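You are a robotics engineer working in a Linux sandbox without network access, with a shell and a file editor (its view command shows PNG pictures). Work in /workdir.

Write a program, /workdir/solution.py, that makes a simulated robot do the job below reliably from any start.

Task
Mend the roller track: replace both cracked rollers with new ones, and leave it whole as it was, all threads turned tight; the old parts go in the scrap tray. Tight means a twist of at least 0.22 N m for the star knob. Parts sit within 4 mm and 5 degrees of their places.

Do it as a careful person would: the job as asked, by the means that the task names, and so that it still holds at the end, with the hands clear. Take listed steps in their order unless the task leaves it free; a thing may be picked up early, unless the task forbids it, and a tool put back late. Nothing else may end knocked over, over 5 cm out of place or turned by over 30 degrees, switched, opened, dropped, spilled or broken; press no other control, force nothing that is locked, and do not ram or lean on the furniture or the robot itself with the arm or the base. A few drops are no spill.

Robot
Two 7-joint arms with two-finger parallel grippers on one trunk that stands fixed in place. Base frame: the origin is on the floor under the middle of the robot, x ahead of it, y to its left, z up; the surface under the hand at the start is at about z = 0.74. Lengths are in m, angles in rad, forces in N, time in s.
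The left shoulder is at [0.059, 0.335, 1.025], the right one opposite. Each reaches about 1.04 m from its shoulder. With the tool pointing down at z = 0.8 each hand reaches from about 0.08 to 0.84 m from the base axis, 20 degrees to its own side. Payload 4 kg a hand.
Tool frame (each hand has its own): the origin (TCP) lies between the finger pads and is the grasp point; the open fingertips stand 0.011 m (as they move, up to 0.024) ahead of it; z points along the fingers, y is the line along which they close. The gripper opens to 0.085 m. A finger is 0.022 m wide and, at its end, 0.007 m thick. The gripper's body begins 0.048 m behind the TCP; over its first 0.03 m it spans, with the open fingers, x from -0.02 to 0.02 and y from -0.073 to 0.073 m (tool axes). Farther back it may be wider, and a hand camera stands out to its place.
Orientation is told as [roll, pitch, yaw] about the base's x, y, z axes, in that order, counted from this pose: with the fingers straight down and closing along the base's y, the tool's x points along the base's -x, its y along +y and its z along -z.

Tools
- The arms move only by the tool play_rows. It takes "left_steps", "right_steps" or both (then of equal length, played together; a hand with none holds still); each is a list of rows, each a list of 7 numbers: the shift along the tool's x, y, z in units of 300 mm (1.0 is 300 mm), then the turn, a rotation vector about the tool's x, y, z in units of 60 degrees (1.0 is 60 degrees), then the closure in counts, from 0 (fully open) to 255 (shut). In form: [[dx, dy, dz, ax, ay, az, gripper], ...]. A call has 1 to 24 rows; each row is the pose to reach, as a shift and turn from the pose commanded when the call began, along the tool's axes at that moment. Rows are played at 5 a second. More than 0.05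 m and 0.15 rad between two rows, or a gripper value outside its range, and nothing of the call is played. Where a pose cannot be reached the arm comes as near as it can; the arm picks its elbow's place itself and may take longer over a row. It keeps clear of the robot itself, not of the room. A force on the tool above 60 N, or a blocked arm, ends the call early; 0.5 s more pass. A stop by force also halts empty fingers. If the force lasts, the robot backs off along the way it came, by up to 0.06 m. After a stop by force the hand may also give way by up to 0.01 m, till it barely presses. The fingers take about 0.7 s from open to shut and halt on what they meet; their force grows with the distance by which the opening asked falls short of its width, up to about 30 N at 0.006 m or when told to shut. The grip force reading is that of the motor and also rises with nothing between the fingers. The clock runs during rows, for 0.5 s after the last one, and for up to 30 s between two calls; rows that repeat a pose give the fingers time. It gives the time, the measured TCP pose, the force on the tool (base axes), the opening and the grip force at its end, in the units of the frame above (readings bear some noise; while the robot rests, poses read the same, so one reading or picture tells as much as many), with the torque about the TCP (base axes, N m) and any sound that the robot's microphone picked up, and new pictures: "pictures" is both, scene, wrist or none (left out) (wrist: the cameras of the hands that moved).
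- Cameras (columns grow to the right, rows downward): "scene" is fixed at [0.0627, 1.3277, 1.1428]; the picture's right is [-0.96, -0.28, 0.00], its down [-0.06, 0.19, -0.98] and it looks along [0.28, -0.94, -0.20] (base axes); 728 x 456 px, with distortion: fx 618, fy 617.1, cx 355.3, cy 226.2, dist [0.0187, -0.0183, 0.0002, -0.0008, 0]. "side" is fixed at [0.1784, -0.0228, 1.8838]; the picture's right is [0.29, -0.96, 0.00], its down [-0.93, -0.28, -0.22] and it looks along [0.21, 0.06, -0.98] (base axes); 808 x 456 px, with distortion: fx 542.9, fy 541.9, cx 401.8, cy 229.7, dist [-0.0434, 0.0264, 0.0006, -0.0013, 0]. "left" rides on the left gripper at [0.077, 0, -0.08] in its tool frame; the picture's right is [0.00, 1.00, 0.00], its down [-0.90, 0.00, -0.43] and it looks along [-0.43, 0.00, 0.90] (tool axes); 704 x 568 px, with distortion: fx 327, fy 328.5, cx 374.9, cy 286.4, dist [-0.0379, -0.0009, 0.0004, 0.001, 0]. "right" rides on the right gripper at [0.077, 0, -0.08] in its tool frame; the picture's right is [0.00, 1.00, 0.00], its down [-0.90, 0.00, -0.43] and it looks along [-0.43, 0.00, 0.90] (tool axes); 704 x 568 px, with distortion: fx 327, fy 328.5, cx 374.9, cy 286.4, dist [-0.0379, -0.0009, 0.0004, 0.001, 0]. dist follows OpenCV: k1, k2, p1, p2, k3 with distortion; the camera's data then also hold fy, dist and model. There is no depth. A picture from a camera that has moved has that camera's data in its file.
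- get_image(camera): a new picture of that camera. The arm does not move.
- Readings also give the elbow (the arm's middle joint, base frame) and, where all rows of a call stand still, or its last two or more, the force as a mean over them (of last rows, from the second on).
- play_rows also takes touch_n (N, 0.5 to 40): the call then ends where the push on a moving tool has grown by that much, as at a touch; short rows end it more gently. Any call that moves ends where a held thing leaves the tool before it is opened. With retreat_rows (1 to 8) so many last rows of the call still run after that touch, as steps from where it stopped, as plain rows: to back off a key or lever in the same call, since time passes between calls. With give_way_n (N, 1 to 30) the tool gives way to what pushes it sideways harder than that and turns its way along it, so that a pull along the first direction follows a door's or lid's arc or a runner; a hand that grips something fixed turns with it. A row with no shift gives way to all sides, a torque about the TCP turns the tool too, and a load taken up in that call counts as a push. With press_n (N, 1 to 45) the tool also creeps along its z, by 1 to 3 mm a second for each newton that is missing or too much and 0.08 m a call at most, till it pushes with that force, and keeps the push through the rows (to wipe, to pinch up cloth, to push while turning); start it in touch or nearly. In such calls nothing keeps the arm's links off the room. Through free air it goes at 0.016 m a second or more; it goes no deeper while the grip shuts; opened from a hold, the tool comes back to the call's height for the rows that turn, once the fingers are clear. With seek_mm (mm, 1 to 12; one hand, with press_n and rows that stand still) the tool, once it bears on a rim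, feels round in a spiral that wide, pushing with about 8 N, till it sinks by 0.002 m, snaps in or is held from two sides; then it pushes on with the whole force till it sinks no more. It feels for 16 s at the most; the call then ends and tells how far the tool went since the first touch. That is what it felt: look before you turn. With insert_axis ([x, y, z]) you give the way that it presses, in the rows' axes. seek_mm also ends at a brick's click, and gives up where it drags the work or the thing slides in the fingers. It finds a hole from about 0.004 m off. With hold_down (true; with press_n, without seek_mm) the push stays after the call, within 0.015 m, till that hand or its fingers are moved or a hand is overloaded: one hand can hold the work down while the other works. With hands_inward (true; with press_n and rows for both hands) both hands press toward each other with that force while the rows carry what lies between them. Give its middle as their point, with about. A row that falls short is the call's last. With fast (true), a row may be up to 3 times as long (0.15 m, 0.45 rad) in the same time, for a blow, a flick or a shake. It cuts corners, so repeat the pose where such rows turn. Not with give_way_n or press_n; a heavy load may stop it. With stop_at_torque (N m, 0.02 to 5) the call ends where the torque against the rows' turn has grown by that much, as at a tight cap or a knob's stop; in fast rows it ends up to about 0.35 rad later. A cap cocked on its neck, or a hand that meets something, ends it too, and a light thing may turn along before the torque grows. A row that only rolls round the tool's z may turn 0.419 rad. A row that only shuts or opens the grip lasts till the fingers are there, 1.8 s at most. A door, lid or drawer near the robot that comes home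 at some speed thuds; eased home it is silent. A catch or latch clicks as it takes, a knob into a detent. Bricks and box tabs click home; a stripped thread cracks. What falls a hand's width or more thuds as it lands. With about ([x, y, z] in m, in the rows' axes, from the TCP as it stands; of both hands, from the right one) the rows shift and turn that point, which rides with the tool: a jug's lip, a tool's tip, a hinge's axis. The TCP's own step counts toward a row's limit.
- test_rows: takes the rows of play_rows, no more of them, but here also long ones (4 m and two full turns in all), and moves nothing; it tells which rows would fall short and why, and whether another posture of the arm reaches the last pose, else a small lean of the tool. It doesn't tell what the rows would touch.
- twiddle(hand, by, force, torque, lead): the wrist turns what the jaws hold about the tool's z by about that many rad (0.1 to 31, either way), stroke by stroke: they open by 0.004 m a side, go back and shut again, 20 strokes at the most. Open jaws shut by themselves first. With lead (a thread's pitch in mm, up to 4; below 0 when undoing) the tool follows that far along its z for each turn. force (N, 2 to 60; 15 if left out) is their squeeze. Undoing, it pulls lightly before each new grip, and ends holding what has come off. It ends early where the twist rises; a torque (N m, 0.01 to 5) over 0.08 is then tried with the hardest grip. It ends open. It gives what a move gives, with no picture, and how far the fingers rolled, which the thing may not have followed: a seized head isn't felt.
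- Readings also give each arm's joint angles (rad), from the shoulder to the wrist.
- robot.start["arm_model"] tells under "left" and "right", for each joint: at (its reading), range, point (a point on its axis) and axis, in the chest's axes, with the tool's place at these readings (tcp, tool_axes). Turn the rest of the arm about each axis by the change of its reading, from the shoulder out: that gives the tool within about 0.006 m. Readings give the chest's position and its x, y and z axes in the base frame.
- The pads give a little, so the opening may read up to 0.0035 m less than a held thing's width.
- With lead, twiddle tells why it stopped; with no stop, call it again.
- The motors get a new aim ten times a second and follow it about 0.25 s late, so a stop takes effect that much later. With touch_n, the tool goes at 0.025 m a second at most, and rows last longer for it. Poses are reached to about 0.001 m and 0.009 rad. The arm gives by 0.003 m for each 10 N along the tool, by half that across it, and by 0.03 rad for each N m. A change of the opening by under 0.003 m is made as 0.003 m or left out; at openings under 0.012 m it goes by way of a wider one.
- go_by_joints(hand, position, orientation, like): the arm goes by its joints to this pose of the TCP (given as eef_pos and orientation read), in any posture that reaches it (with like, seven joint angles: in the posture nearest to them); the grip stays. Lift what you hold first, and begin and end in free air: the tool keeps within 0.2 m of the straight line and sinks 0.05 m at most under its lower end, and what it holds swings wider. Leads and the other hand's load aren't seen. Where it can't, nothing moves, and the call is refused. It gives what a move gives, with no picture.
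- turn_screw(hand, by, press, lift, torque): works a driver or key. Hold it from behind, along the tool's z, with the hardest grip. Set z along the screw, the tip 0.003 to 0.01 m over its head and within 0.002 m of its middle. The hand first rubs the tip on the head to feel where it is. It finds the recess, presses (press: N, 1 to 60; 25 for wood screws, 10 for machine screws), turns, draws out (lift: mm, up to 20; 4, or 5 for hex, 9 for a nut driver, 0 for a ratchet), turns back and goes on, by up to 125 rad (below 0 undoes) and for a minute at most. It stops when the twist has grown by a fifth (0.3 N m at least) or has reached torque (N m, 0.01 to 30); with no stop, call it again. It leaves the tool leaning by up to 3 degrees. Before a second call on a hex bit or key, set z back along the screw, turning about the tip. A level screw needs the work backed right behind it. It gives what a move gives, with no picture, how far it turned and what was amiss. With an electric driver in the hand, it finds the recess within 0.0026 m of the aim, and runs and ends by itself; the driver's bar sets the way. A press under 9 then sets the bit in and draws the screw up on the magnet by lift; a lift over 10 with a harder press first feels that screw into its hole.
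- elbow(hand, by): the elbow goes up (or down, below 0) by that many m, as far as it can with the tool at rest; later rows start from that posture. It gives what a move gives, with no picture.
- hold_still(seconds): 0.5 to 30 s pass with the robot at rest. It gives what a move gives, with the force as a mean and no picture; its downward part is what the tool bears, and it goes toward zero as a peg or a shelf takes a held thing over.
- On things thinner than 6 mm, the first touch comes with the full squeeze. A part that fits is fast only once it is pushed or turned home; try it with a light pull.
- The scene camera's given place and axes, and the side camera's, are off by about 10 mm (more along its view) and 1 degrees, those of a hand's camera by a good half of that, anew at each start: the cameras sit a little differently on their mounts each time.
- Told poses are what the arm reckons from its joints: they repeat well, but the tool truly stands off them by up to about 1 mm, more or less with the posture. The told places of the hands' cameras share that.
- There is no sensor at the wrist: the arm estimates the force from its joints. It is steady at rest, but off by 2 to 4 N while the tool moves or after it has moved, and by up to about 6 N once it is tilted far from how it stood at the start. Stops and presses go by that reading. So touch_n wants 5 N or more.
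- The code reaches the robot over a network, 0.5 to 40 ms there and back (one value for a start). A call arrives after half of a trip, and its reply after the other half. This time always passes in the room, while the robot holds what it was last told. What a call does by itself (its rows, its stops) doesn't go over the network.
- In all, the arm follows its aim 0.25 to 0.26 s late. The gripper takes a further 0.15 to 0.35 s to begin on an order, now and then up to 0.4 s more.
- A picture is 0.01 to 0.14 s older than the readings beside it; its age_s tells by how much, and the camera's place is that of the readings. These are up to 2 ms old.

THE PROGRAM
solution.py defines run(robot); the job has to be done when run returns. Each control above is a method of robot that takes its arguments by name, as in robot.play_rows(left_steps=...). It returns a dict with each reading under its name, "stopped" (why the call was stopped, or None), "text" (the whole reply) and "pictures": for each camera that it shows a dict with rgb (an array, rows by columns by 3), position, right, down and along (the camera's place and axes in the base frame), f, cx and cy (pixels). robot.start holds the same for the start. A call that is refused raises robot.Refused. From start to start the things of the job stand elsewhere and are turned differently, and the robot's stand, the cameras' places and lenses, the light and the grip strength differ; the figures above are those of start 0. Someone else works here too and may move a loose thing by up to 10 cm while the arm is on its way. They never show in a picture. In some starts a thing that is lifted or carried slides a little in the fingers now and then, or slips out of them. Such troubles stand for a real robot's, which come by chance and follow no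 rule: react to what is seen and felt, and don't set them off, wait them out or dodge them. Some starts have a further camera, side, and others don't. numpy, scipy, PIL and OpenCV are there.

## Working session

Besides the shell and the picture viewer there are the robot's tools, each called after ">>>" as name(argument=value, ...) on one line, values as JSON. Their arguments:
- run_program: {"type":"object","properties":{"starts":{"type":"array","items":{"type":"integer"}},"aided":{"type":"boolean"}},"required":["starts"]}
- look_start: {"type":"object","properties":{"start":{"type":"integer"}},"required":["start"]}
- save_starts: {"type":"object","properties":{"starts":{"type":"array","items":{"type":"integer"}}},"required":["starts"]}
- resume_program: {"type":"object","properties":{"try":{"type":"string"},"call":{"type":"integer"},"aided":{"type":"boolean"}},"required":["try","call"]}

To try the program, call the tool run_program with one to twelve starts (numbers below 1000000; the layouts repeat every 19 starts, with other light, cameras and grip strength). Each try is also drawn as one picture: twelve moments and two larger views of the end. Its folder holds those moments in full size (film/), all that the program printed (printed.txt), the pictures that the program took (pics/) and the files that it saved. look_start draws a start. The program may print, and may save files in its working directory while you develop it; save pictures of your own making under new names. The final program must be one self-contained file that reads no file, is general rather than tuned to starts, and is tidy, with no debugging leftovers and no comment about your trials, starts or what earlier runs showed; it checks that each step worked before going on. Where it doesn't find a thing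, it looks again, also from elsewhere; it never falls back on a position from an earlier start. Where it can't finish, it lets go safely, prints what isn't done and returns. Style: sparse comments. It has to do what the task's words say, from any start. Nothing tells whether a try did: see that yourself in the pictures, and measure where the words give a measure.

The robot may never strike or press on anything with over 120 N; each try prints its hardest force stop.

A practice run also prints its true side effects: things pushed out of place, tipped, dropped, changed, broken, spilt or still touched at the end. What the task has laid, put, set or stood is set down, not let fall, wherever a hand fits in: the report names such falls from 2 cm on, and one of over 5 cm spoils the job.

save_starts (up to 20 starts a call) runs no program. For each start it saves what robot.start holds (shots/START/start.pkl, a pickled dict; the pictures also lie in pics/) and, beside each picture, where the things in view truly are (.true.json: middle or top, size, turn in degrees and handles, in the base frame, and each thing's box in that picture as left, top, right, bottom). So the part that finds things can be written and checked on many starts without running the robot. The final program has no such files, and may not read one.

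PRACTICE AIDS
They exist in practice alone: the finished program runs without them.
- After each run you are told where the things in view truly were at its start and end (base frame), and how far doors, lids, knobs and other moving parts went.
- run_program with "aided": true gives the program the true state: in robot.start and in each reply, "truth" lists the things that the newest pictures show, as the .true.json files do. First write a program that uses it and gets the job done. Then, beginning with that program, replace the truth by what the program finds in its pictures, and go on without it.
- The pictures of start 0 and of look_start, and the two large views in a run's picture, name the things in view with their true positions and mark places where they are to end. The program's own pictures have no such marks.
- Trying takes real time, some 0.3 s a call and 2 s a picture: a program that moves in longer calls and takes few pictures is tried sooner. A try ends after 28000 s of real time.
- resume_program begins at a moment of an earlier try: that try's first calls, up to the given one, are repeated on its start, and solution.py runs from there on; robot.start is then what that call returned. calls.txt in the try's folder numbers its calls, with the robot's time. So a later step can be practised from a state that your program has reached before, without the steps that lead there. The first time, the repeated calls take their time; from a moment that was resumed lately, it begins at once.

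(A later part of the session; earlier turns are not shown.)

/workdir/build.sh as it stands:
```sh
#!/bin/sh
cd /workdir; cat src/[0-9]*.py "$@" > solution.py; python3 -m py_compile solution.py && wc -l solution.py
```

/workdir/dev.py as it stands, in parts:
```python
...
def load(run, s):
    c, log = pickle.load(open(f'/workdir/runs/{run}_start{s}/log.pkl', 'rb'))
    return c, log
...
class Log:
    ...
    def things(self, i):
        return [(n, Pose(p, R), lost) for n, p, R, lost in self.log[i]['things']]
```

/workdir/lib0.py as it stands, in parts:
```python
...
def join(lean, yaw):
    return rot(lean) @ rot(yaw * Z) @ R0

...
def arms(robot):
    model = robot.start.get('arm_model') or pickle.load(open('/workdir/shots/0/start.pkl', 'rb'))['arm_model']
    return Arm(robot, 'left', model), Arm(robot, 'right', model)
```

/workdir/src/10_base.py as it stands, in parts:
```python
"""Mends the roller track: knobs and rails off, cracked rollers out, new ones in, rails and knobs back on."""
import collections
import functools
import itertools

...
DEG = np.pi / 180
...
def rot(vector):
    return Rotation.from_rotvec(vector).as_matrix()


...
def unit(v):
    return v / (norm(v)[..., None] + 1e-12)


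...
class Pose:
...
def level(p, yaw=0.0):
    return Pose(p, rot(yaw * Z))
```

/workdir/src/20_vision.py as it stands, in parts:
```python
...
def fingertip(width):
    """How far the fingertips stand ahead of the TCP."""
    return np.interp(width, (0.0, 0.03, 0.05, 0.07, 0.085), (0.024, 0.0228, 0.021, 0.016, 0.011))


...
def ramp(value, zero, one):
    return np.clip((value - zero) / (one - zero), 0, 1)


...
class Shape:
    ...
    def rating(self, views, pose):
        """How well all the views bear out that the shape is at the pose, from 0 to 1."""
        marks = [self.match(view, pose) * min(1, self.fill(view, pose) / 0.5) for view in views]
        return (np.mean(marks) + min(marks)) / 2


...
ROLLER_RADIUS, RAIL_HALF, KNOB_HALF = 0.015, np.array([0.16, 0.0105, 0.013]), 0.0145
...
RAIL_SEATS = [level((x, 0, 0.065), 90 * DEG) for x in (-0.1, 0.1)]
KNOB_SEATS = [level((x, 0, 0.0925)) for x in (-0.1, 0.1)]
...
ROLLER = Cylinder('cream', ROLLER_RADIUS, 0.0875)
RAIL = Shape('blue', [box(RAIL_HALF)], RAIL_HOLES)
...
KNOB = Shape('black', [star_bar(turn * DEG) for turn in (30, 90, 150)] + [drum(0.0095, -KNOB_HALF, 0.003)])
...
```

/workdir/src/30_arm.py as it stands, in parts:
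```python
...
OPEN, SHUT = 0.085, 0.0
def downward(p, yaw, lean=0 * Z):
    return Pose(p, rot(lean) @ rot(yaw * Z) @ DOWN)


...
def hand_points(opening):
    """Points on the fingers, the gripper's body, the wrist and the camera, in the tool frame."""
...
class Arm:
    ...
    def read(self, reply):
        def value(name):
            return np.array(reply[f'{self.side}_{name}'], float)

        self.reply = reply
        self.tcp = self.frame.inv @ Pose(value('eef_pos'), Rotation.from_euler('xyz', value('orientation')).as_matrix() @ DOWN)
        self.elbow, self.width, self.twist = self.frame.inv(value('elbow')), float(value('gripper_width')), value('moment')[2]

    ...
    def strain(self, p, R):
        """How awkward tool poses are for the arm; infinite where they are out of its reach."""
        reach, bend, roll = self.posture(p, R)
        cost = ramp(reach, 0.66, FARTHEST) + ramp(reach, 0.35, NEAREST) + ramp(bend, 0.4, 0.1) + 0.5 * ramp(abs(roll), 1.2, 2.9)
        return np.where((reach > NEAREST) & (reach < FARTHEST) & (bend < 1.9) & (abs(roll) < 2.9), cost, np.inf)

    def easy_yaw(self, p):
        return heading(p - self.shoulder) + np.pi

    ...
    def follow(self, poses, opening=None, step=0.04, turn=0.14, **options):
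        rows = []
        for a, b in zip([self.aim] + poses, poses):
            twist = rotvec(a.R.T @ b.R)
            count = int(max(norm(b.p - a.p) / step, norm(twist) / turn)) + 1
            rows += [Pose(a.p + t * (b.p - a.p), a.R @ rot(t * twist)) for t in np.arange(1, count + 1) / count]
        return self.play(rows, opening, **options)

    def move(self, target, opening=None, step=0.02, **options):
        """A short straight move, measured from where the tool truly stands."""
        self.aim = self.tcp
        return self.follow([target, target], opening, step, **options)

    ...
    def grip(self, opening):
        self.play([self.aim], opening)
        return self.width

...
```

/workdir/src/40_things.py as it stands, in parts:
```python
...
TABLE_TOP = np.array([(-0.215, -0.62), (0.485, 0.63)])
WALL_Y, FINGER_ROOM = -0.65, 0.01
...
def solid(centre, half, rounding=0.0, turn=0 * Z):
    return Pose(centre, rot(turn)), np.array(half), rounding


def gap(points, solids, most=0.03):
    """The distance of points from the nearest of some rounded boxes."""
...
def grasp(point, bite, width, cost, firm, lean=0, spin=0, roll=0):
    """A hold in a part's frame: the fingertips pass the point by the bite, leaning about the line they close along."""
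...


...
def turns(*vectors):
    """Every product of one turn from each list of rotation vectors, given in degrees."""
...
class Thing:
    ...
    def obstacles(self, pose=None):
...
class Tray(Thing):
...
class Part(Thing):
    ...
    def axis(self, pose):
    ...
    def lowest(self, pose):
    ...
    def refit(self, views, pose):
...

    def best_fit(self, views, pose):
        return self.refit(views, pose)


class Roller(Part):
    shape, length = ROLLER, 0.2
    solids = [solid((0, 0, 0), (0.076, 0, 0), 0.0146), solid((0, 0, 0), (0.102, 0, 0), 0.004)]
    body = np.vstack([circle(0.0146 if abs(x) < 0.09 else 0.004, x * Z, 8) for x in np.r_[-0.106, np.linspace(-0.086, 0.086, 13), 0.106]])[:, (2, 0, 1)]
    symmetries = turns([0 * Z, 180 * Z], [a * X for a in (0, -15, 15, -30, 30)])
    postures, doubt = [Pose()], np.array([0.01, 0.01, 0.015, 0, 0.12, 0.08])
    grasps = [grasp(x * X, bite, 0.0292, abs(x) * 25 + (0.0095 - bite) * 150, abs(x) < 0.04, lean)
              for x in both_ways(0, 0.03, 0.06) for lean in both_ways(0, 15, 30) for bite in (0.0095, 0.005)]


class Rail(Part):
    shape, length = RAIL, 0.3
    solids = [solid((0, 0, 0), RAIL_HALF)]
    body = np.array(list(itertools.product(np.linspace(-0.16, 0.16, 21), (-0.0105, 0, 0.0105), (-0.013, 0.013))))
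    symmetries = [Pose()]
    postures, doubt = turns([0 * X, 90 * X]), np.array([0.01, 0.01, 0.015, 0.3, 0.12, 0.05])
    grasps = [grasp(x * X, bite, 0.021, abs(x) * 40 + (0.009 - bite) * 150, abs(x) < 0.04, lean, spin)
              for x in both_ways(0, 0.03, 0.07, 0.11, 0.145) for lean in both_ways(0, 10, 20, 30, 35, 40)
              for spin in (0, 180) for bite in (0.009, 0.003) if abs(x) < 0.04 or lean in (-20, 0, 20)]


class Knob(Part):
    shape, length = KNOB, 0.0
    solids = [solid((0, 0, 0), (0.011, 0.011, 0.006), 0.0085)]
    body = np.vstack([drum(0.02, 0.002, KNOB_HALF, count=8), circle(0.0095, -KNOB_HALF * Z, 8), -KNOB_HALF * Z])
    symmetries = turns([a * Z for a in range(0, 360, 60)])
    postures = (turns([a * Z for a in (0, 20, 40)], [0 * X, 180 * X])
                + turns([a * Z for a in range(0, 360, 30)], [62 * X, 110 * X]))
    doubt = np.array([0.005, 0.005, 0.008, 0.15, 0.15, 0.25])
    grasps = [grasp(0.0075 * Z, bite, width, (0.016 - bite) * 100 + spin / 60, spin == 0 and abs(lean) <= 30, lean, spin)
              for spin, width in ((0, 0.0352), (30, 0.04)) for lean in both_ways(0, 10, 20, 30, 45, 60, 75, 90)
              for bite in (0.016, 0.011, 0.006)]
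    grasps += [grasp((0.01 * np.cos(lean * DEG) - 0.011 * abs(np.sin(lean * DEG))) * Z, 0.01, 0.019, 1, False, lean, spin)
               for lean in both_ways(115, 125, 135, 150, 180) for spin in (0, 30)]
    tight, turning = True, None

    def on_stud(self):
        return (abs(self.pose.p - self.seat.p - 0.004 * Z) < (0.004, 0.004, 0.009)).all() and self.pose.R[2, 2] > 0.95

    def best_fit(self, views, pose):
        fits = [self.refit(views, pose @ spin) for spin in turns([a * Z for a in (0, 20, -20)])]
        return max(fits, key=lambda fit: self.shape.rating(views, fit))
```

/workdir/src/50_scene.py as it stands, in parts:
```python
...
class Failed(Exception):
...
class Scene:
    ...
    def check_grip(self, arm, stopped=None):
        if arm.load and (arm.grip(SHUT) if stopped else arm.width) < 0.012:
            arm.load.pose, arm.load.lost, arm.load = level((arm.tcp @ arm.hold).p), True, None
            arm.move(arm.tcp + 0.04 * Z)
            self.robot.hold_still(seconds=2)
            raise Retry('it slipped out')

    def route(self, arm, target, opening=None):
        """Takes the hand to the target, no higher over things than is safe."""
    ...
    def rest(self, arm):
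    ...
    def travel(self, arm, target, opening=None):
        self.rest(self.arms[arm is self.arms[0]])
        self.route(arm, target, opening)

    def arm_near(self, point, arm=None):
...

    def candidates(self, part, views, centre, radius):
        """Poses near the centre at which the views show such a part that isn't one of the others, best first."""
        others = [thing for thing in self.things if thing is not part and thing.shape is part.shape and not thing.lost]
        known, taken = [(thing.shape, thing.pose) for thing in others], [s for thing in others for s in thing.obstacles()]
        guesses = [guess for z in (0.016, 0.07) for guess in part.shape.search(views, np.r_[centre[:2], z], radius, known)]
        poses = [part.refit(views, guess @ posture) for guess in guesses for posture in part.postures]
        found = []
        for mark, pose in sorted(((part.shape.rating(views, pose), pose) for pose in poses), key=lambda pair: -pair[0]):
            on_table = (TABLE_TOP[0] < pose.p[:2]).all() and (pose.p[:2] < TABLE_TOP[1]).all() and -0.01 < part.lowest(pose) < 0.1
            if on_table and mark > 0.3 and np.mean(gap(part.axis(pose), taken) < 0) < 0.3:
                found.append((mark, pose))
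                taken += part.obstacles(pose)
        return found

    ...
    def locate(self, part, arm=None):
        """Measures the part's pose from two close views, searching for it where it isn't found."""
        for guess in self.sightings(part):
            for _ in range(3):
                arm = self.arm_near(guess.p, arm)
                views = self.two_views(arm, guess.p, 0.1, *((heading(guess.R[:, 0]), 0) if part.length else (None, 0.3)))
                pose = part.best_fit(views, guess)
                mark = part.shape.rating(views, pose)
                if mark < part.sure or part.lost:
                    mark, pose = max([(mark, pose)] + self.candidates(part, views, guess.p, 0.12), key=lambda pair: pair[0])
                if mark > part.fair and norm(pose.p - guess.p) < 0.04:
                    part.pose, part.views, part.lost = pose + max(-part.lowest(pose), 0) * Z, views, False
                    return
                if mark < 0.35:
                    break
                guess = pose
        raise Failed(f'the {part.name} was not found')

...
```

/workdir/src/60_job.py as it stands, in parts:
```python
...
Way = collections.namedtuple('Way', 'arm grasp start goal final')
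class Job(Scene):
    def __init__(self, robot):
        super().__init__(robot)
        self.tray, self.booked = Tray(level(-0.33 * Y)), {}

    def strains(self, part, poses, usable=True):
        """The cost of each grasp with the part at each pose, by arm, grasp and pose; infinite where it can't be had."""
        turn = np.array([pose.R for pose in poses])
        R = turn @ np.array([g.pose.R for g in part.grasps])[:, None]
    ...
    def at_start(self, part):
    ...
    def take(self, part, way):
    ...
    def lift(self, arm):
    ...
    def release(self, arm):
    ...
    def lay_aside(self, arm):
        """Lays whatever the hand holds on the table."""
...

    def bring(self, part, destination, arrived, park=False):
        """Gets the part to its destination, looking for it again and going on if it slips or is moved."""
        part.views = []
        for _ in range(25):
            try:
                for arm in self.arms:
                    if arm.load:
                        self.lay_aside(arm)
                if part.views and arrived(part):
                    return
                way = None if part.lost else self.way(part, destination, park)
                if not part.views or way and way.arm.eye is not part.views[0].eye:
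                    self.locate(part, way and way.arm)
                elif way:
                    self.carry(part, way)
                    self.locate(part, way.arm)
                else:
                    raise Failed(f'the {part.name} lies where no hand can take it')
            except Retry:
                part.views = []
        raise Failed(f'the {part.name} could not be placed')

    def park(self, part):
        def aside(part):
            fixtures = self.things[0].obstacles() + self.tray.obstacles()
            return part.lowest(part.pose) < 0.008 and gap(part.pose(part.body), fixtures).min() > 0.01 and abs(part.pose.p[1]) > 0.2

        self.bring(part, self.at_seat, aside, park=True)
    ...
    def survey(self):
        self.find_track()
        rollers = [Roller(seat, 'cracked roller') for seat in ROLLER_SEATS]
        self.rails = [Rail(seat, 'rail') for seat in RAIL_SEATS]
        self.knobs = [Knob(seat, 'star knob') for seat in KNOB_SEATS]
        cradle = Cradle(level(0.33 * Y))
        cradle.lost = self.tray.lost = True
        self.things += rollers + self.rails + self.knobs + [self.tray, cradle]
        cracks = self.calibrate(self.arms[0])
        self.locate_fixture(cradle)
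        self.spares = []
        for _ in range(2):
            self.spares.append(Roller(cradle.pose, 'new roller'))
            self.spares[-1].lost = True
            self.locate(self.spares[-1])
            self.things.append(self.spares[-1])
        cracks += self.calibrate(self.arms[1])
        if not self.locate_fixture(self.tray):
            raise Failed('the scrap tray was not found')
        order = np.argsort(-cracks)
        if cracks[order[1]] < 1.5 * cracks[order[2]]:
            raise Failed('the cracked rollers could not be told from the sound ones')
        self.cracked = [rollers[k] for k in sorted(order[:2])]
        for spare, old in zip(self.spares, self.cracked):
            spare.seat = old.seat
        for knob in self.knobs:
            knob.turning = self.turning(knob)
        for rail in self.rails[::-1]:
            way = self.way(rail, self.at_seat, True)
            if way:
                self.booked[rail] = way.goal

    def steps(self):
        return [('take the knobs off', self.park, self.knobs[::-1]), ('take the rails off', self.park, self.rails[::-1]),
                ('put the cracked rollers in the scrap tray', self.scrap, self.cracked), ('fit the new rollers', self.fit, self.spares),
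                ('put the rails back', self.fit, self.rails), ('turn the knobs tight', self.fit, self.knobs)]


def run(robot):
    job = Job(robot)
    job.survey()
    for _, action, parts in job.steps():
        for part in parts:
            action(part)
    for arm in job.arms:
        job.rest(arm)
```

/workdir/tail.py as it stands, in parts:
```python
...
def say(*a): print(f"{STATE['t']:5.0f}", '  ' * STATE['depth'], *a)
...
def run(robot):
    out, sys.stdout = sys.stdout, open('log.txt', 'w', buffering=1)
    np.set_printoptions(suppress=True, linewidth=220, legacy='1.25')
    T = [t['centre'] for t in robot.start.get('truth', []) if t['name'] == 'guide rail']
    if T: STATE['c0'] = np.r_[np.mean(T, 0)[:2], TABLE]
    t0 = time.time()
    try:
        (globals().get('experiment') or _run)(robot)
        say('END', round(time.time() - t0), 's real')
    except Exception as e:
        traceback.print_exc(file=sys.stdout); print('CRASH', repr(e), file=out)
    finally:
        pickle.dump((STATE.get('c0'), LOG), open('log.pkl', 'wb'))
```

View /workdir/pics/t.png

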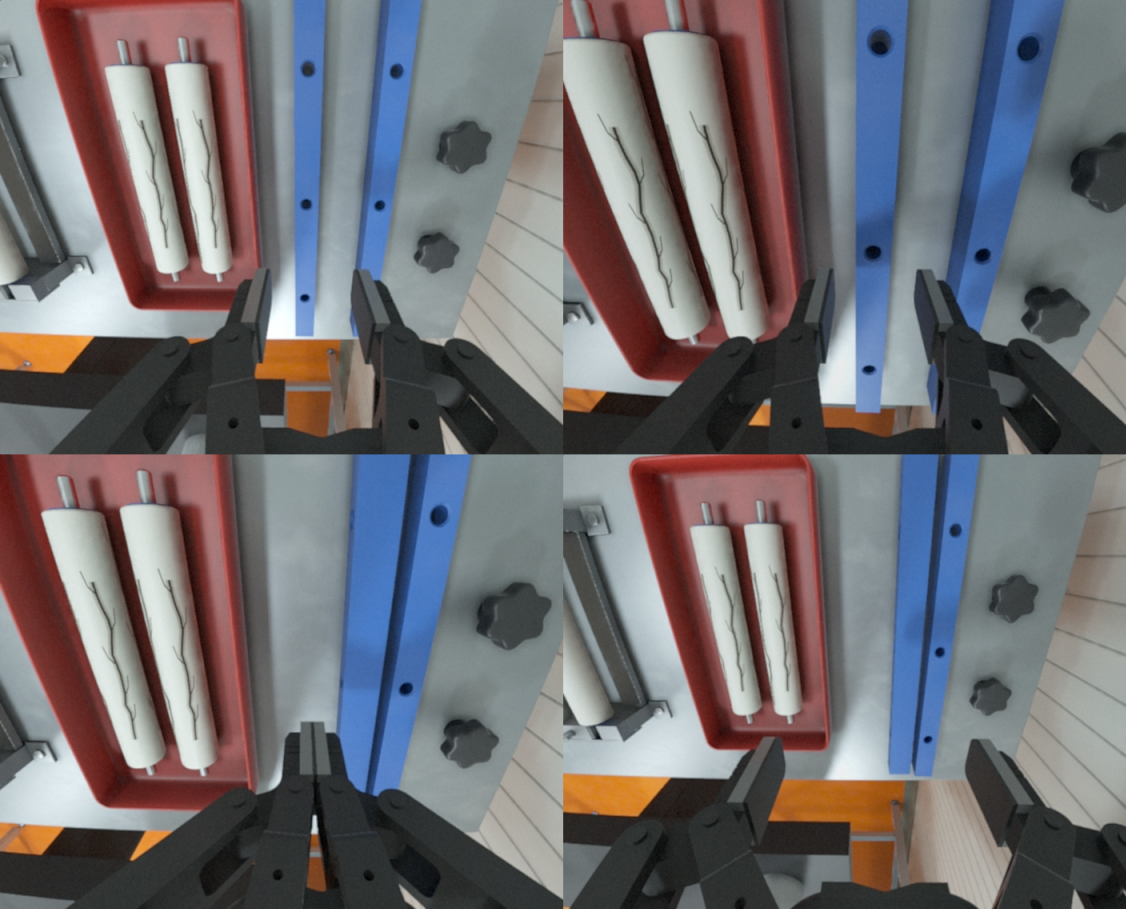

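```bash
cd /workdir && python3 - <<'EOF'
def sub(p, a, b):
    s=open(p).read(); assert s.count(a)==1, (p, a, s.count(a)); open(p,'w').write(s.replace(a,b))
p='src/40_things.py'
sub(p,"""              for spin in (0, 180) for bite in (0.009, 0.003) if abs(x) < 0.04 or lean in (-20, 0, 20)]
""","""              for spin in (0, 180) for bite in (0.009, 0.003) if abs(x) < 0.04 or lean in (-20, 0, 20)]
    grasps += [grasp(x * X, 0.007, 0.026, abs(x) * 40, False, lean, spin, roll) for x in both_ways(0, 0.03, 0.07, 0.11, 0.145)
               for lean in both_ways(0, 20) for spin in (0, 180) for roll in (-90, 90)]

    def oriented(self, pose):
        \"\"\"The rail looks alike all ways round: keeps its top up, or on the side that it toppled to, and its ends as they were.\"\"\"
        top = Z + 0.3 * unit((pose.p - self.pose.p) * (1, 1, 0)) if self.lost else Z + self.pose.R[:, 2]
        ways = [pose @ turn for turn in turns([0 * Z, 180 * Z], [0 * X, 180 * X])]
        return max(ways, key=lambda way: way.R[:, 2] @ top + way.R[:, 0] @ self.pose.R[:, 0])
""")
sub(p,"""    def best_fit(self, views, pose):
        return self.refit(views, pose)
""","""    def best_fit(self, views, pose):
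        return self.refit(views, pose)

    def oriented(self, pose):
        return pose
""")
p='src/50_scene.py'
sub(p,"arm.load.pose, arm.load.lost, arm.load = level((arm.tcp @ arm.hold).p), True, None","arm.load.pose, arm.load.lost, arm.load = arm.tcp @ arm.hold, True, None")
sub(p,"""        self.rest(self.arms[arm is self.arms[0]])
        self.route(arm, target, opening)
""","""        other = self.arms[arm is self.arms[0]]
        if not other.load:
            self.rest(other)
        self.route(arm, target, opening)
""")
sub(p,"""    def candidates(self, part, views, centre, radius):""","""    def belief(self, part, views, pose):
        \"\"\"The rating of a pose, less where the part would float or stick in something.\"\"\"
        above = min(part.lowest(pose), gap(pose(part.body), self.obstacles(part)).min() + 0.002 * (pose.p[2] > 0.1))
        return part.shape.rating(views, pose) - 0.2 * ramp(abs(above), 0.005, 0.011)

    def candidates(self, part, views, centre, radius):""".replace(" + 0.002 * (pose.p[2] > 0.1)",""))
sub(p,"((part.shape.rating(views, pose), pose) for pose in poses)","((self.belief(part, views, pose), pose) for pose in poses)")
sub(p,"""                mark = part.shape.rating(views, pose)
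                if mark < part.sure""","""                mark = self.belief(part, views, pose)
                if mark < part.sure""")
sub(p,"part.pose, part.views, part.lost = pose + max(-part.lowest(pose), 0) * Z, views, False","part.pose, part.views, part.lost = part.oriented(pose) + max(-part.lowest(pose), 0) * Z, views, False")
p='src/60_job.py'
sub(p,"""        self.tray, self.booked = Tray(level(-0.33 * Y)), {}
""","""        self.tray, self.booked = Tray(level(-0.33 * Y)), {}
        self.rails = [Rail(seat, 'rail') for seat in RAIL_SEATS]
        self.knobs = [Knob(seat, 'star knob') for seat in KNOB_SEATS]
        self.cracked, self.spares = [], []
""")
sub(p,"""        self.rails = [Rail(seat, 'rail') for seat in RAIL_SEATS]
        self.knobs = [Knob(seat, 'star knob') for seat in KNOB_SEATS]
        cradle =""","        cradle =")
sub(p,"""        self.spares = []
        for _""","        for _")
sub(p,"self.cracked = [rollers[k] for k in sorted(order[:2])]","self.cracked += [rollers[k] for k in sorted(order[:2])]")
s=open(p).read()
s=s[:s.index("    def steps(self):")]+'''    def steps(self):
        def each(action, parts):
            return lambda: [action(part) for part in parts]

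        return [('find the parts', self.survey),
                ('take the knobs off', each(self.park, self.knobs[::-1])),
                ('take the rails off', each(self.park, self.rails[::-1])),
                ('put the cracked rollers in the scrap tray', each(self.scrap, self.cracked)),
                ('fit the new rollers', each(self.fit, self.spares)),
                ('put the rails back', each(self.fit, self.rails)),
                ('turn the knobs tight', each(self.fit, self.knobs))]

    def stand_clear(self):
        for arm in sorted(self.arms, key=lambda arm: not arm.load):
            with contextlib.suppress(Failed, Retry, self.robot.Refused):
                if arm.load:
                    self.lay_aside(arm)
            with contextlib.suppress(Retry, self.robot.Refused):
                if arm.opening == SHUT:
                    arm.load = None
                    arm.grip(arm.width + FINGER_ROOM)
                self.rest(arm)


def run(robot):
    job = Job(robot)
    steps = job.steps()
    try:
        while steps:
            steps[0][1]()
            steps.pop(0)
    except (Failed, Retry, robot.Refused) as trouble:
        print(f"Stopped: {trouble}. Not done: {'; '.join(name for name, _ in steps)}.")
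    job.stand_clear()
'''
open(p,'w').write(s)
sub('src/10_base.py',"import collections\n","import collections\nimport contextlib\n")
sub(p,"""    def bring(self, part, destination, arrived, park=False):""",'''    def hand_over(self, rail):
        """Rights a rail that lies on its side by passing it from hand to hand; whether there was a way to."""
        starts, start = self.at_start(rail)
        poses = [level((x, y, 0.15), yaw * DEG) @ Pose(R=rot(roll * DEG * X)) for x in (-0.1, 0, 0.07) for y in (-0.06, 0, 0.06)
                 for yaw in (-25, 0, 25, 155, 180, 205) for roll in (-45, 45)]
        pointing = np.array([[pose.R[1] @ g.pose.R[:, 2] for pose in poses] for g in rail.grasps])
        cost = self.strains(rail, poses) + [np.where(arm.sign * pointing < -0.5, 0, np.inf) for arm in self.arms]
        along = np.array([g.pose(fingertip(g.width) * Z)[0] for g in rail.grasps])
        apart = np.where((abs(along - along[:, None]) > 0.09) & [g.width < 0.024 for g in rail.grasps], 0, np.inf)
        total = (start + cost)[:, :, None] + apart[..., None] + cost[::-1, None]
        a, g, h, k = np.unravel_index(total.argmin(), total.shape)
        if not np.isfinite(total[a, g, h, k]):
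            return False
        giver, taker = self.arms[a], self.arms[1 - a]
        self.take(rail, Way(giver, rail.grasps[g], starts[0], poses[k], False))
        self.lift(giver)
        self.travel(giver, poses[k] @ giver.hold.inv)
        rail.views = []
        self.take(rail, Way(taker, rail.grasps[h], giver.tcp @ giver.hold, None, False))
        self.release(giver)
        self.rest(giver)
        self.lay_aside(taker)
        return True

    def drag(self, part):
        """Draws a part that no grasp fits toward free room, with the fingertips pressed on its top."""
        solids, points, best = self.obstacles(part), hand_points(SHUT), (np.inf,)
        top = part.pose.p + (part.pose.p[2] - part.lowest(level(0 * Z) @ part.pose) if False else part.girth) * Z
        pinch = min(gap(part.pose(part.body), solids).min(), 0)
        for arm, turn, way in itertools.product(self.arms, np.arange(-90, 91, 30) * DEG, np.arange(0, 360, 22.5) * DEG):
            shift = 0.035 * rot(way * Z) @ X
            tcp = downward(top + fingertip(SHUT) * Z, arm.easy_yaw(top) + turn)
            if gap(np.vstack([tcp(points), tcp(points) + shift]), solids).min() > 0.002 and arm.sign * top[1] > -0.2:
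                stuck = max(pinch - min(gap(part.pose(part.body) + t * shift, solids).min() for t in (0.3, 0.6, 1)), 0)
                end = part.axis(part.pose) + shift
                edge = np.minimum(end[:, :2] - TABLE_TOP[0], TABLE_TOP[1] - end[:, :2]).min(1)
                room = np.minimum(gap(end, solids, 0.1), edge - 0.02)
                cost = 2000 * stuck + 10 * np.exp(-room / 0.04).mean() + arm.strain(tcp.p, tcp.R)
                best = min(best, (cost, arm, tcp, shift), key=lambda option: option[0])
        if not np.isfinite(best[0]):
            raise Failed(f'the {part.name} lies where no hand can take it')
        _, arm, tcp, shift = best
        self.travel(arm, tcp + 0.04 * Z, SHUT)
        arm.move(tcp + -0.01 * Z, step=0.005, touch_n=6)
        arm.follow([arm.aim + shift], step=0.004, press_n=8)
        arm.move(arm.tcp + 0.04 * Z)

    def bring(self, part, destination, arrived, park=False):'''.replace("(part.pose.p[2] - part.lowest(level(0 * Z) @ part.pose) if False else part.girth)","part.girth"))
sub(p,"""                else:
                    raise Failed(f'the {part.name} lies where no hand can take it')
            except""","""                else:
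                    if not (isinstance(part, Rail) and part.pose.R[2, 2] < 0.7 and self.hand_over(part)):
                        self.drag(part)
                    part.views = []
            except""")
p='src/40_things.py'
sub(p,"shape, length = ROLLER, 0.2","shape, length, girth = ROLLER, 0.2, ROLLER_RADIUS")
sub(p,"shape, length = RAIL, 0.3","shape, length, girth = RAIL, 0.3, RAIL_HALF[2]")
sub(p,"shape, length = KNOB, 0.0","shape, length, girth = KNOB, 0.0, KNOB_HALF")
sub('tail.py',"""        say('END', round(time.time() - t0), 's real')""","""        say('END', round(time.time() - t0), 's real')
        print(*[l for l in open('log.txt') if l.startswith('Stopped')], file=out, end='')""")
EOF
./build.sh tail.py && python3 t12.py 0 16
```

```text
1366 solution.py
0 [(1, 0, 250), (1, 0, 250)]
    r off [ 0.  0. -8.] lean 0/0 to [ 0.2 -0.4] 120
    r off [ 0.  0. -8.] lean 0/0 to [-0.04 -0.2 ] -120
    r off [ 0.  0. -9.] lean 0/0 to [ 0.1 -0.5] 0
    l off [ 0.  0. -9.] lean 0/0 to [0.22 0.46] -165
    r off [  0.   0. -10.] lean 0/0 to [ 0.   -0.33] 180F
    r off [  0.   0. -10.] lean 0/0 to [ 0.   -0.29] 180F
    l off [  0.   0. -10.] lean 0/0 to [ 0.   -0.08] 180F
    l off [  0.   0. -10.] lean 0/0 to [0.   0.08] 180F
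    l off [ 0.  0. -9.] lean 0/0 to [-0.1  0. ] 90F
    r off [ 0.  0. -9.] lean 0/0 to [0.1 0. ] 90F
    r off [ 0.  0. -8.] lean 0/0 to [-0.1  0. ] -10F
    r off [ 0.  0. -8.] lean 0/0 to [0.1 0. ] -20F 9.6
16 [(1, 0, 250), (1, 30, 70)]
    r off [-8.  0. -6.] lean 30/30 to [-0.04 -0.2 ] -90
    r off [ 0.  0. -8.] lean 0/0 to [-0.1  -0.42] 120
    l off [-1.  0. -3.] lean 30/30 to [0.06 0.46] 165
    r off [ 0.  0. -9.] lean 0/0 to [ 0.04 -0.5 ] 0
    r off [  0.   0. -10.] lean 0/0 to [ 0.   -0.33] 180F
    r off [-2.  0. -9.] lean 15/15 to [ 0.   -0.29] 180F
    l off [  0.   0. -10.] lean 0/0 to [ 0.   -0.08] 180F
    l off [ 0.  0. -5.] lean 15/0 to [0.   0.08] 180F
    r off [ 0.  0. -9.] lean 0/0 to [-0.1  0. ] 90F
    l off [-1.  0. -3.] lean 30/30 to [0.1 0. ] 90F
    r off [ 0.  0. -8.] lean 0/0 to [-0.1  0. ] -20F
    r off [-8.  0. -6.] lean 30/30 to [0.1 0. ] -115F 8.1
```

>>> run_program(starts=[0], aided=true)

```text
start 0: the program ran to its end; ended at 1215 s after 802 calls; force stops 0; side effects: none; picture: runs/016_start0/film.png
truly, at the start (base frame, m): roller middle [0.445, 0.11, 0.782], turned -90.0 degrees; roller middle [0.462, 0.444, 0.758], turned 135.0 degrees; roller middle [0.445, 0.006, 0.782], turned -90.0 degrees; roller middle [0.445, -0.046, 0.782], turned -90.0 degrees; roller middle [0.426, 0.294, 0.766], turned -115.0 degrees; roller middle [0.445, -0.15, 0.782], turned -90.0 degrees; guide rail middle [0.345, -0.02, 0.805], turned -90.0 degrees; guide rail middle [0.545, -0.02, 0.805], turned -90.0 degrees; star knob middle [0.345, -0.02, 0.832], turned -90.0 degrees; star knob middle [0.545, -0.02, 0.832], turned -90.0 degrees; cracked roller middle [0.445, 0.058, 0.782], turned -90.0 degrees; cracked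 roller middle [0.445, -0.098, 0.782], turned -90.0 degrees; track scrap top [0.445, -0.33, 0.744], turned -90.0 degrees; scrap tray middle [0.445, -0.33, 0.757], turned -90.0 degrees; roller cradle middle [0.44, 0.323, 0.756], turned -115.0 degrees
truly, at the end (base frame, m): roller middle [0.445, 0.11, 0.782], turned -90.0 degrees; roller middle [0.445, 0.058, 0.782], turned 90.0 degrees; roller middle [0.445, 0.006, 0.782], turned -90.0 degrees; roller middle [0.445, -0.046, 0.782], turned -90.0 degrees; roller middle [0.446, -0.098, 0.782], turned -90.0 degrees; roller middle [0.445, -0.15, 0.782], turned -90.0 degrees; guide rail middle [0.345, -0.02, 0.805], turned -90.0 degrees; guide rail middle [0.545, -0.019, 0.805], turned -90.0 degrees; star knob middle [0.345, -0.02, 0.832], turned 88.0 degrees; star knob middle [0.545, -0.02, 0.832], turned -106.0 degrees; cracked roller middle [0.445, -0.353, 0.759], turned -90.0 degrees; cracked roller middle [0.446, -0.305, 0.759], turned -90.0 degrees; track scrap top [0.445, -0.33, 0.744], turned -90.0 degrees; roller cradle middle [0.44, 0.323, 0.756], turned -115.0 degrees; scrap tray middle [0.445, -0.33, 0.757], turned -90.0 degrees
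```

```bash
cd /workdir && cut -c1-190 runs/016_start0/log.txt | tail -n +12; cat runs/016_start0/printed.txt
```

```text
  106  turning -> (1, 21, 1.4835298641951802, 5.846852994181004)
  106  bring <star knob [100   0  92] yaw 0.0 tilt 0.0>  
  116    located <star knob [100   0  92] yaw 29.5 tilt 2.3> marks [0.76, 0.76] err [-0.3  0.2  0.2] true yaw -90.0 tilt 0 picture 26
  116    carry <star knob [100   0  92] yaw 29.5 tilt 2.3> right w 0.0352 off [ 0.  0. -8.] lean 0/0 to [ 0.2  -0.4   0.01] final False
  134      held 0.0352 err [-0.   0.   0.5] true yaw -90.0 tilt 0
  249      contact 0.4 hold [ 1.4 -0.  14. ] off [ 0.4 -0.5  0.4]
  258    located <star knob [ 204 -399   15] yaw 121.6 tilt 2.5> marks [0.86, 0.68] err [-1.6 -0.1  0.9] true yaw 60.0 tilt 0 picture 30
  258  bring <star knob [-100    0   92] yaw 0.0 tilt 0.0>  
  266    located <star knob [-100    0   92] yaw 29.9 tilt 1.3> marks [0.8, 0.8] err [-0.4  0.4  0. ] true yaw -90.0 tilt 0 picture 32
  266    carry <star knob [-100    0   92] yaw 29.9 tilt 1.3> right w 0.0352 off [ 0.  0. -8.] lean 0/0 to [-0.04 -0.2   0.01] final False
  282      held 0.0352 err [0.  0.  0.5] true yaw -90.0 tilt 0
  400      contact 0.4 hold [ 1.2 -0.  12.8] off [-0.1  0.4  0.4]
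  409    located <star knob [ -35 -199   15] yaw -118.9 tilt 0.6> marks [0.81, 0.77] err [-0.2  0.6  0.6] true yaw 1.0 tilt 0 picture 36
  409    carry <star knob [ -35 -199   15] yaw -118.9 tilt 0.6> right w 0.0352 off [ 0.  0. -8.] lean 1/0 to [-0.04 -0.2   0.01] final False
  425      held 0.0352 err [-0.3  0.5  0.6] true yaw 1.0 tilt 0
  436      contact 0.6 hold [ 0.1 -0.  13.4] off [ 0.3 -0.8  0.6]
  445    located <star knob [ -34 -201   15] yaw -119.0 tilt 0.7> marks [0.73, 0.85] err [-0.3  0.3  0.6] true yaw 0.0 tilt 0 picture 40
  445  bring <rail [100   0  65] yaw 90.0 tilt 0.0>  
  454    located <rail [100  -1  65] yaw 90.1 tilt 1.7> marks [0.85, 0.92] err [-0.1 -0.7  0.1] true yaw -90.0 tilt 0 picture 42
  454    carry <rail [100  -1  65] yaw 90.1 tilt 1.7> right w 0.021 off [ 0.  0. -9.] lean 2/0 to [ 0.1  -0.5   0.01] final False
  469      held 0.0211 err [-0.2 -1.   0.1] true yaw -90.0 tilt 0
  485      contact 0.5 hold [-0.2  0.1 14.6] off [ 0.7 -0.5  0.5]
  493    located <rail [ 105 -500   13] yaw 0.1 tilt 0.7> marks [0.85, 0.97] err [-1.8 -0.1  0.4] true yaw -180.0 tilt 0 picture 46
  493  bring <rail [-100    0   65] yaw 90.0 tilt 0.0>  
  505    located <rail [-100    0   65] yaw 90.0 tilt 0.4> marks [0.88, 0.93] err [-0.4 -0.1  0.3] true yaw -90.0 tilt 0 picture 48
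  505    carry <rail [-100    0   65] yaw 90.0 tilt 0.4> left w 0.021 off [ 0.  0. -9.] lean 0/0 to [0.22 0.46 0.01] final False
  520      held 0.0211 err [-0.3 -0.1  0.2] true yaw -90.0 tilt 0
  538      contact -0.1 hold [-0.2  0.4 14.2] off [ 0.9  0.1 -0.1]
  546    located <rail [226 461  13] yaw -164.9 tilt 0.3> marks [0.96, 0.74] err [-1.1 -0.5  0.4] true yaw 15.0 tilt 0 picture 52
  546  bring <cracked roller [  0 -78  42] yaw 0.0 tilt 0.0>  
  557    located <cracked roller [  0 -78  43] yaw 0.1 tilt 0.0> marks [0.96, 0.86] err [-0.5 -0.3  0.6] true yaw -90.0 tilt 0 picture 54
  557    carry <cracked roller [  0 -78  43] yaw 0.1 tilt 0.0> right w 0.0292 off [  0.   0. -10.] lean 0/0 to [-0.   -0.29  0.02] final True
  569      held 0.0292 err [-0.4 -0.3  0.6] true yaw -90.0 tilt 0
  582      contact 0.1 hold [-0.2  0.  12.9] off [1.3 0.1 0.1]
  591    located <cracked roller [   0 -286   19] yaw -179.9 tilt 0.2> marks [0.96, 0.96] err [-1.1 -0.6 -0.3] true yaw -90.0 tilt 0 picture 58
  596    fixture <Tray [  -1 -309    0] yaw 0.1> True
  596  bring <cracked roller [ 0 78 42] yaw 0.0 tilt 0.0>  
  604    located <cracked roller [ 0 78 42] yaw 0.1 tilt 0.1> marks [0.96, 0.9] err [ 0.1 -0.2 -0. ] true yaw -90.0 tilt 0 picture 62
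  604    carry <cracked roller [ 0 78 42] yaw 0.1 tilt 0.1> right w 0.0292 off [  0.   0. -10.] lean 0/0 to [-0.   -0.33  0.02] final True
  618      held 0.0292 err [ 0.1 -0.3 -0. ] true yaw -90.0 tilt 0
  632      contact 0.4 hold [ 0.1  0.  13. ] off [0.4 0.  0.4]
  640    located <cracked roller [   0 -333   19] yaw -180.0 tilt 0.4> marks [0.96, 0.97] err [-0.4  0.1 -0.1] true yaw -90.0 tilt 0 picture 66
  646    fixture <Tray [  -1 -309    0] yaw 0.1> True
  646  bring <new roller [-19 314  26] yaw -25.0 tilt 0.0>  
  653    located <new roller [-19 314  26] yaw -25.0 tilt 0.1> marks [0.97, 0.97] err [ 0.  -0.1 -0.2] true yaw -115.0 tilt 0 picture 70
  653    carry <new roller [-19 314  26] yaw -25.0 tilt 0.1> left w 0.0292 off [  0.   0. -10.] lean 0/0 to [ 0.   -0.08  0.04] final True
  667      held 0.0292 err [ 0.1 -0.1 -0.2] true yaw -115.0 tilt 0
  682      contact 0.1 hold [-0.2  0.1 13.2] off [ 1.  -0.1  0.1]
  690    located <new roller [  1 -78  42] yaw 179.9 tilt 0.1> marks [0.96, 0.97] err [-0.2 -0.2 -0. ] true yaw -90.0 tilt 0 picture 74
  690  bring <new roller [ 16 463  18] yaw 45.1 tilt 2.0>  
  697    located <new roller [ 16 464  18] yaw 45.2 tilt 1.9> marks [0.82, 0.97] err [-0.7 -0.4 -0.1] true yaw 135.0 tilt 2 picture 76
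  697    carry <new roller [ 16 464  18] yaw 45.2 tilt 1.9> left w 0.0292 off [  0.   0. -10.] lean 2/0 to [0.   0.08 0.04] final True
  711      held 0.0292 err [-0.6 -0.4 -0.2] true yaw 135.0 tilt 2
  726      contact 0.4 hold [-0.1  0.1 12.6] off [ 0.1 -0.6  0.4]
  734    located <new roller [ 0 77 42] yaw 179.8 tilt 0.2> marks [0.97, 0.97] err [ 0.4 -0.6  0.1] true yaw 90.0 tilt 0 picture 80
  734  bring <rail [226 461  13] yaw -164.9 tilt 0.3>  
  742    located <rail [226 460  13] yaw -164.9 tilt 0.4> marks [0.78, 0.97] err [-1.  -0.6  0.1] true yaw 15.0 tilt 0 picture 82
  742    carry <rail [226 460  13] yaw -164.9 tilt 0.4> left w 0.021 off [ 0.  0. -9.] lean 0/0 to [-0.1   0.    0.06] final True
  756      held 0.0211 err [-1.  -0.6  0.3] true yaw 15.0 tilt 0
  777      contact -0.1 hold [-0.7  0.4 14.3] off [ 0.4 -0.1 -0.1]
  785    located <rail [-100    0   65] yaw 90.1 tilt 0.6> marks [0.86, 0.87] err [ 0.1 -0.3 -0.2] true yaw -90.0 tilt 0 picture 86
  785  bring <rail [ 105 -500   13] yaw 0.1 tilt 0.7>  
  796    located <rail [ 105 -500   13] yaw 0.1 tilt 0.7> marks [0.97, 0.84] err [-2.1 -0.1  0.3] true yaw -180.0 tilt 0 picture 88
  796    carry <rail [ 105 -500   13] yaw 0.1 tilt 0.7> right w 0.021 off [ 0.  0. -9.] lean 1/0 to [0.1  0.   0.06] final True
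  810      held 0.0211 err [-1.9 -0.1  0.3] true yaw -180.0 tilt 0
  828      contact 0.7 hold [-0.2 -0.2 14.2] off [-0.2  0.3  0.7]
  836    located <rail [100   0  65] yaw 90.2 tilt 1.7> marks [0.85, 0.88] err [ 0.  -1.1 -0. ] true yaw -90.0 tilt 0 picture 92
  836  bring <star knob [ -34 -201   15] yaw -119.0 tilt 0.7>  
  843    located <star knob [ -34 -200   15] yaw -119.1 tilt 0.3> marks [0.75, 0.83] err [-0.4  0.5  0.6] true yaw 0.0 tilt 0 picture 94
  843    carry <star knob [ -34 -200   15] yaw -119.1 tilt 0.3> right w 0.0352 off [ 0.  0. -8.] lean 0/0 to [-0.1  0.   0.1] final True
  858      held 0.0352 err [-0.7  0.4  0.5] true yaw 0.0 tilt 0
  874      contact 0.0 hold [-0.1 -0.  13.9] off [-0.5 -0.3  0. ]
  982      stop right screw star knobstar knob stopped in row 20 (right hand): the torque grew by the amount asked; the commanded pose is at [-0.1   -0.     0.107] w 0.0352 post [ 0.44  1.02
  995      turn_tight -> True
 1008    located <star knob [-100    1   92] yaw -32.3 tilt 0.8> marks [0.83, 0.8] err [-0.1  0.5  0.2] true yaw 88.0 tilt 0 picture 98
 1008  bring <star knob [ 204 -399   15] yaw 121.6 tilt 2.5>  
 1016    located <star knob [ 205 -399   15] yaw 120.9 tilt 1.2> marks [0.92, 0.78] err [-1.4 -0.3  0.7] true yaw 60.0 tilt 0 picture 100
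 1016    carry <star knob [ 205 -399   15] yaw 120.9 tilt 1.2> right w 0.0352 off [ 0.  0. -8.] lean 1/0 to [0.1 0.  0.1] final True
 1031      held 0.0352 err [-1.4 -0.7  0.6] true yaw 60.0 tilt 0
 1048      contact 0.1 hold [ 0.8  0.1 14.3] off [-0.6 -0.2  0.1]
 1095      stop right screw star knobstar knob stopped in row 15 (right hand): the torque grew by the amount asked; the commanded pose is at [ 0.1   -0.001  0.111] w 0.0352 post [ 0.59  1.28
 1117      turn_tight -> False
 1186      stop right screw star knobstar knob stopped in row 8 (right hand): the torque grew by the amount asked; the commanded pose is  at [ 0.1   -0.001  0.106] w 0.0352 post [0.59 1.48 0
 1197      turn_tight -> True
 1211    located <star knob [100   0  92] yaw -46.1 tilt 0.2> marks [0.83, 0.76] err [-0.1 -0.1  0.1] true yaw -106.0 tilt 0 picture 104
 1215  END 1218 s real
```

View /workdir/runs/016_start0/film.png

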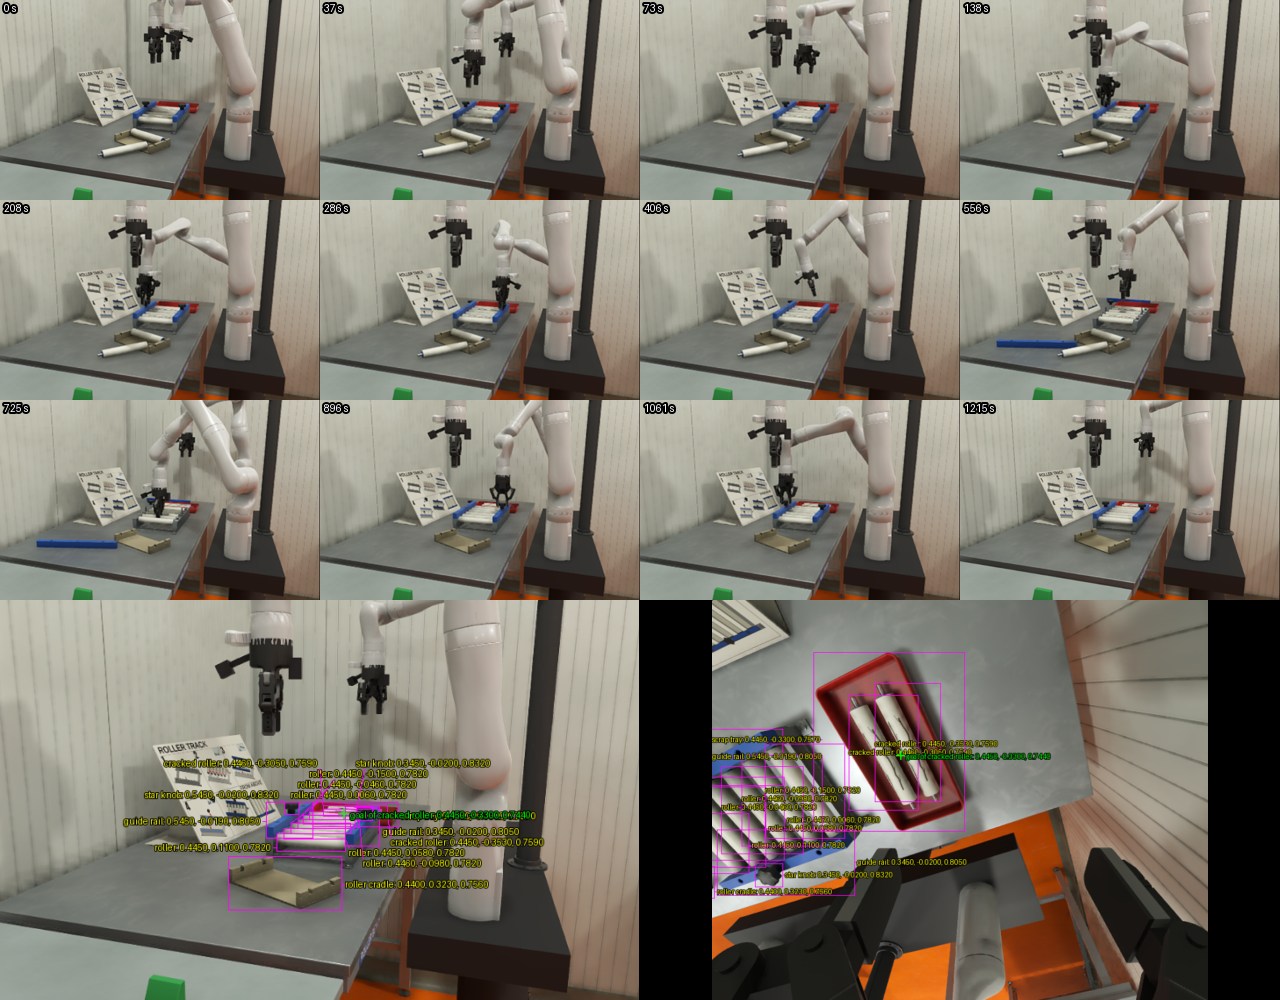

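```bash
cd /workdir && python3 - <<'EOF'
def sub(p, a, b):
    s=open(p).read(); assert s.count(a)==1, (p, a, s.count(a)); open(p,'w').write(s.replace(a,b))
p='src/60_job.py'
sub(p,"""            fixtures = self.things[0].obstacles() + self.tray.obstacles()
            return part.lowest(part.pose) < 0.008 and gap(part.pose(part.body), fixtures).min() > 0.01 and abs(part.pose.p[1]) > 0.2
""","""            busy = [solid((0, 0, 0), (0.11, 0.16, 0.1)), (self.tray.pose, np.array([0.135, 0.07, 0.1]), 0)]
            return part.lowest(part.pose) < 0.008 and gap(part.pose(part.body), busy).min() > 0.008
""")
EOF
./build.sh tail.py
```

```text
1366 solution.py
```

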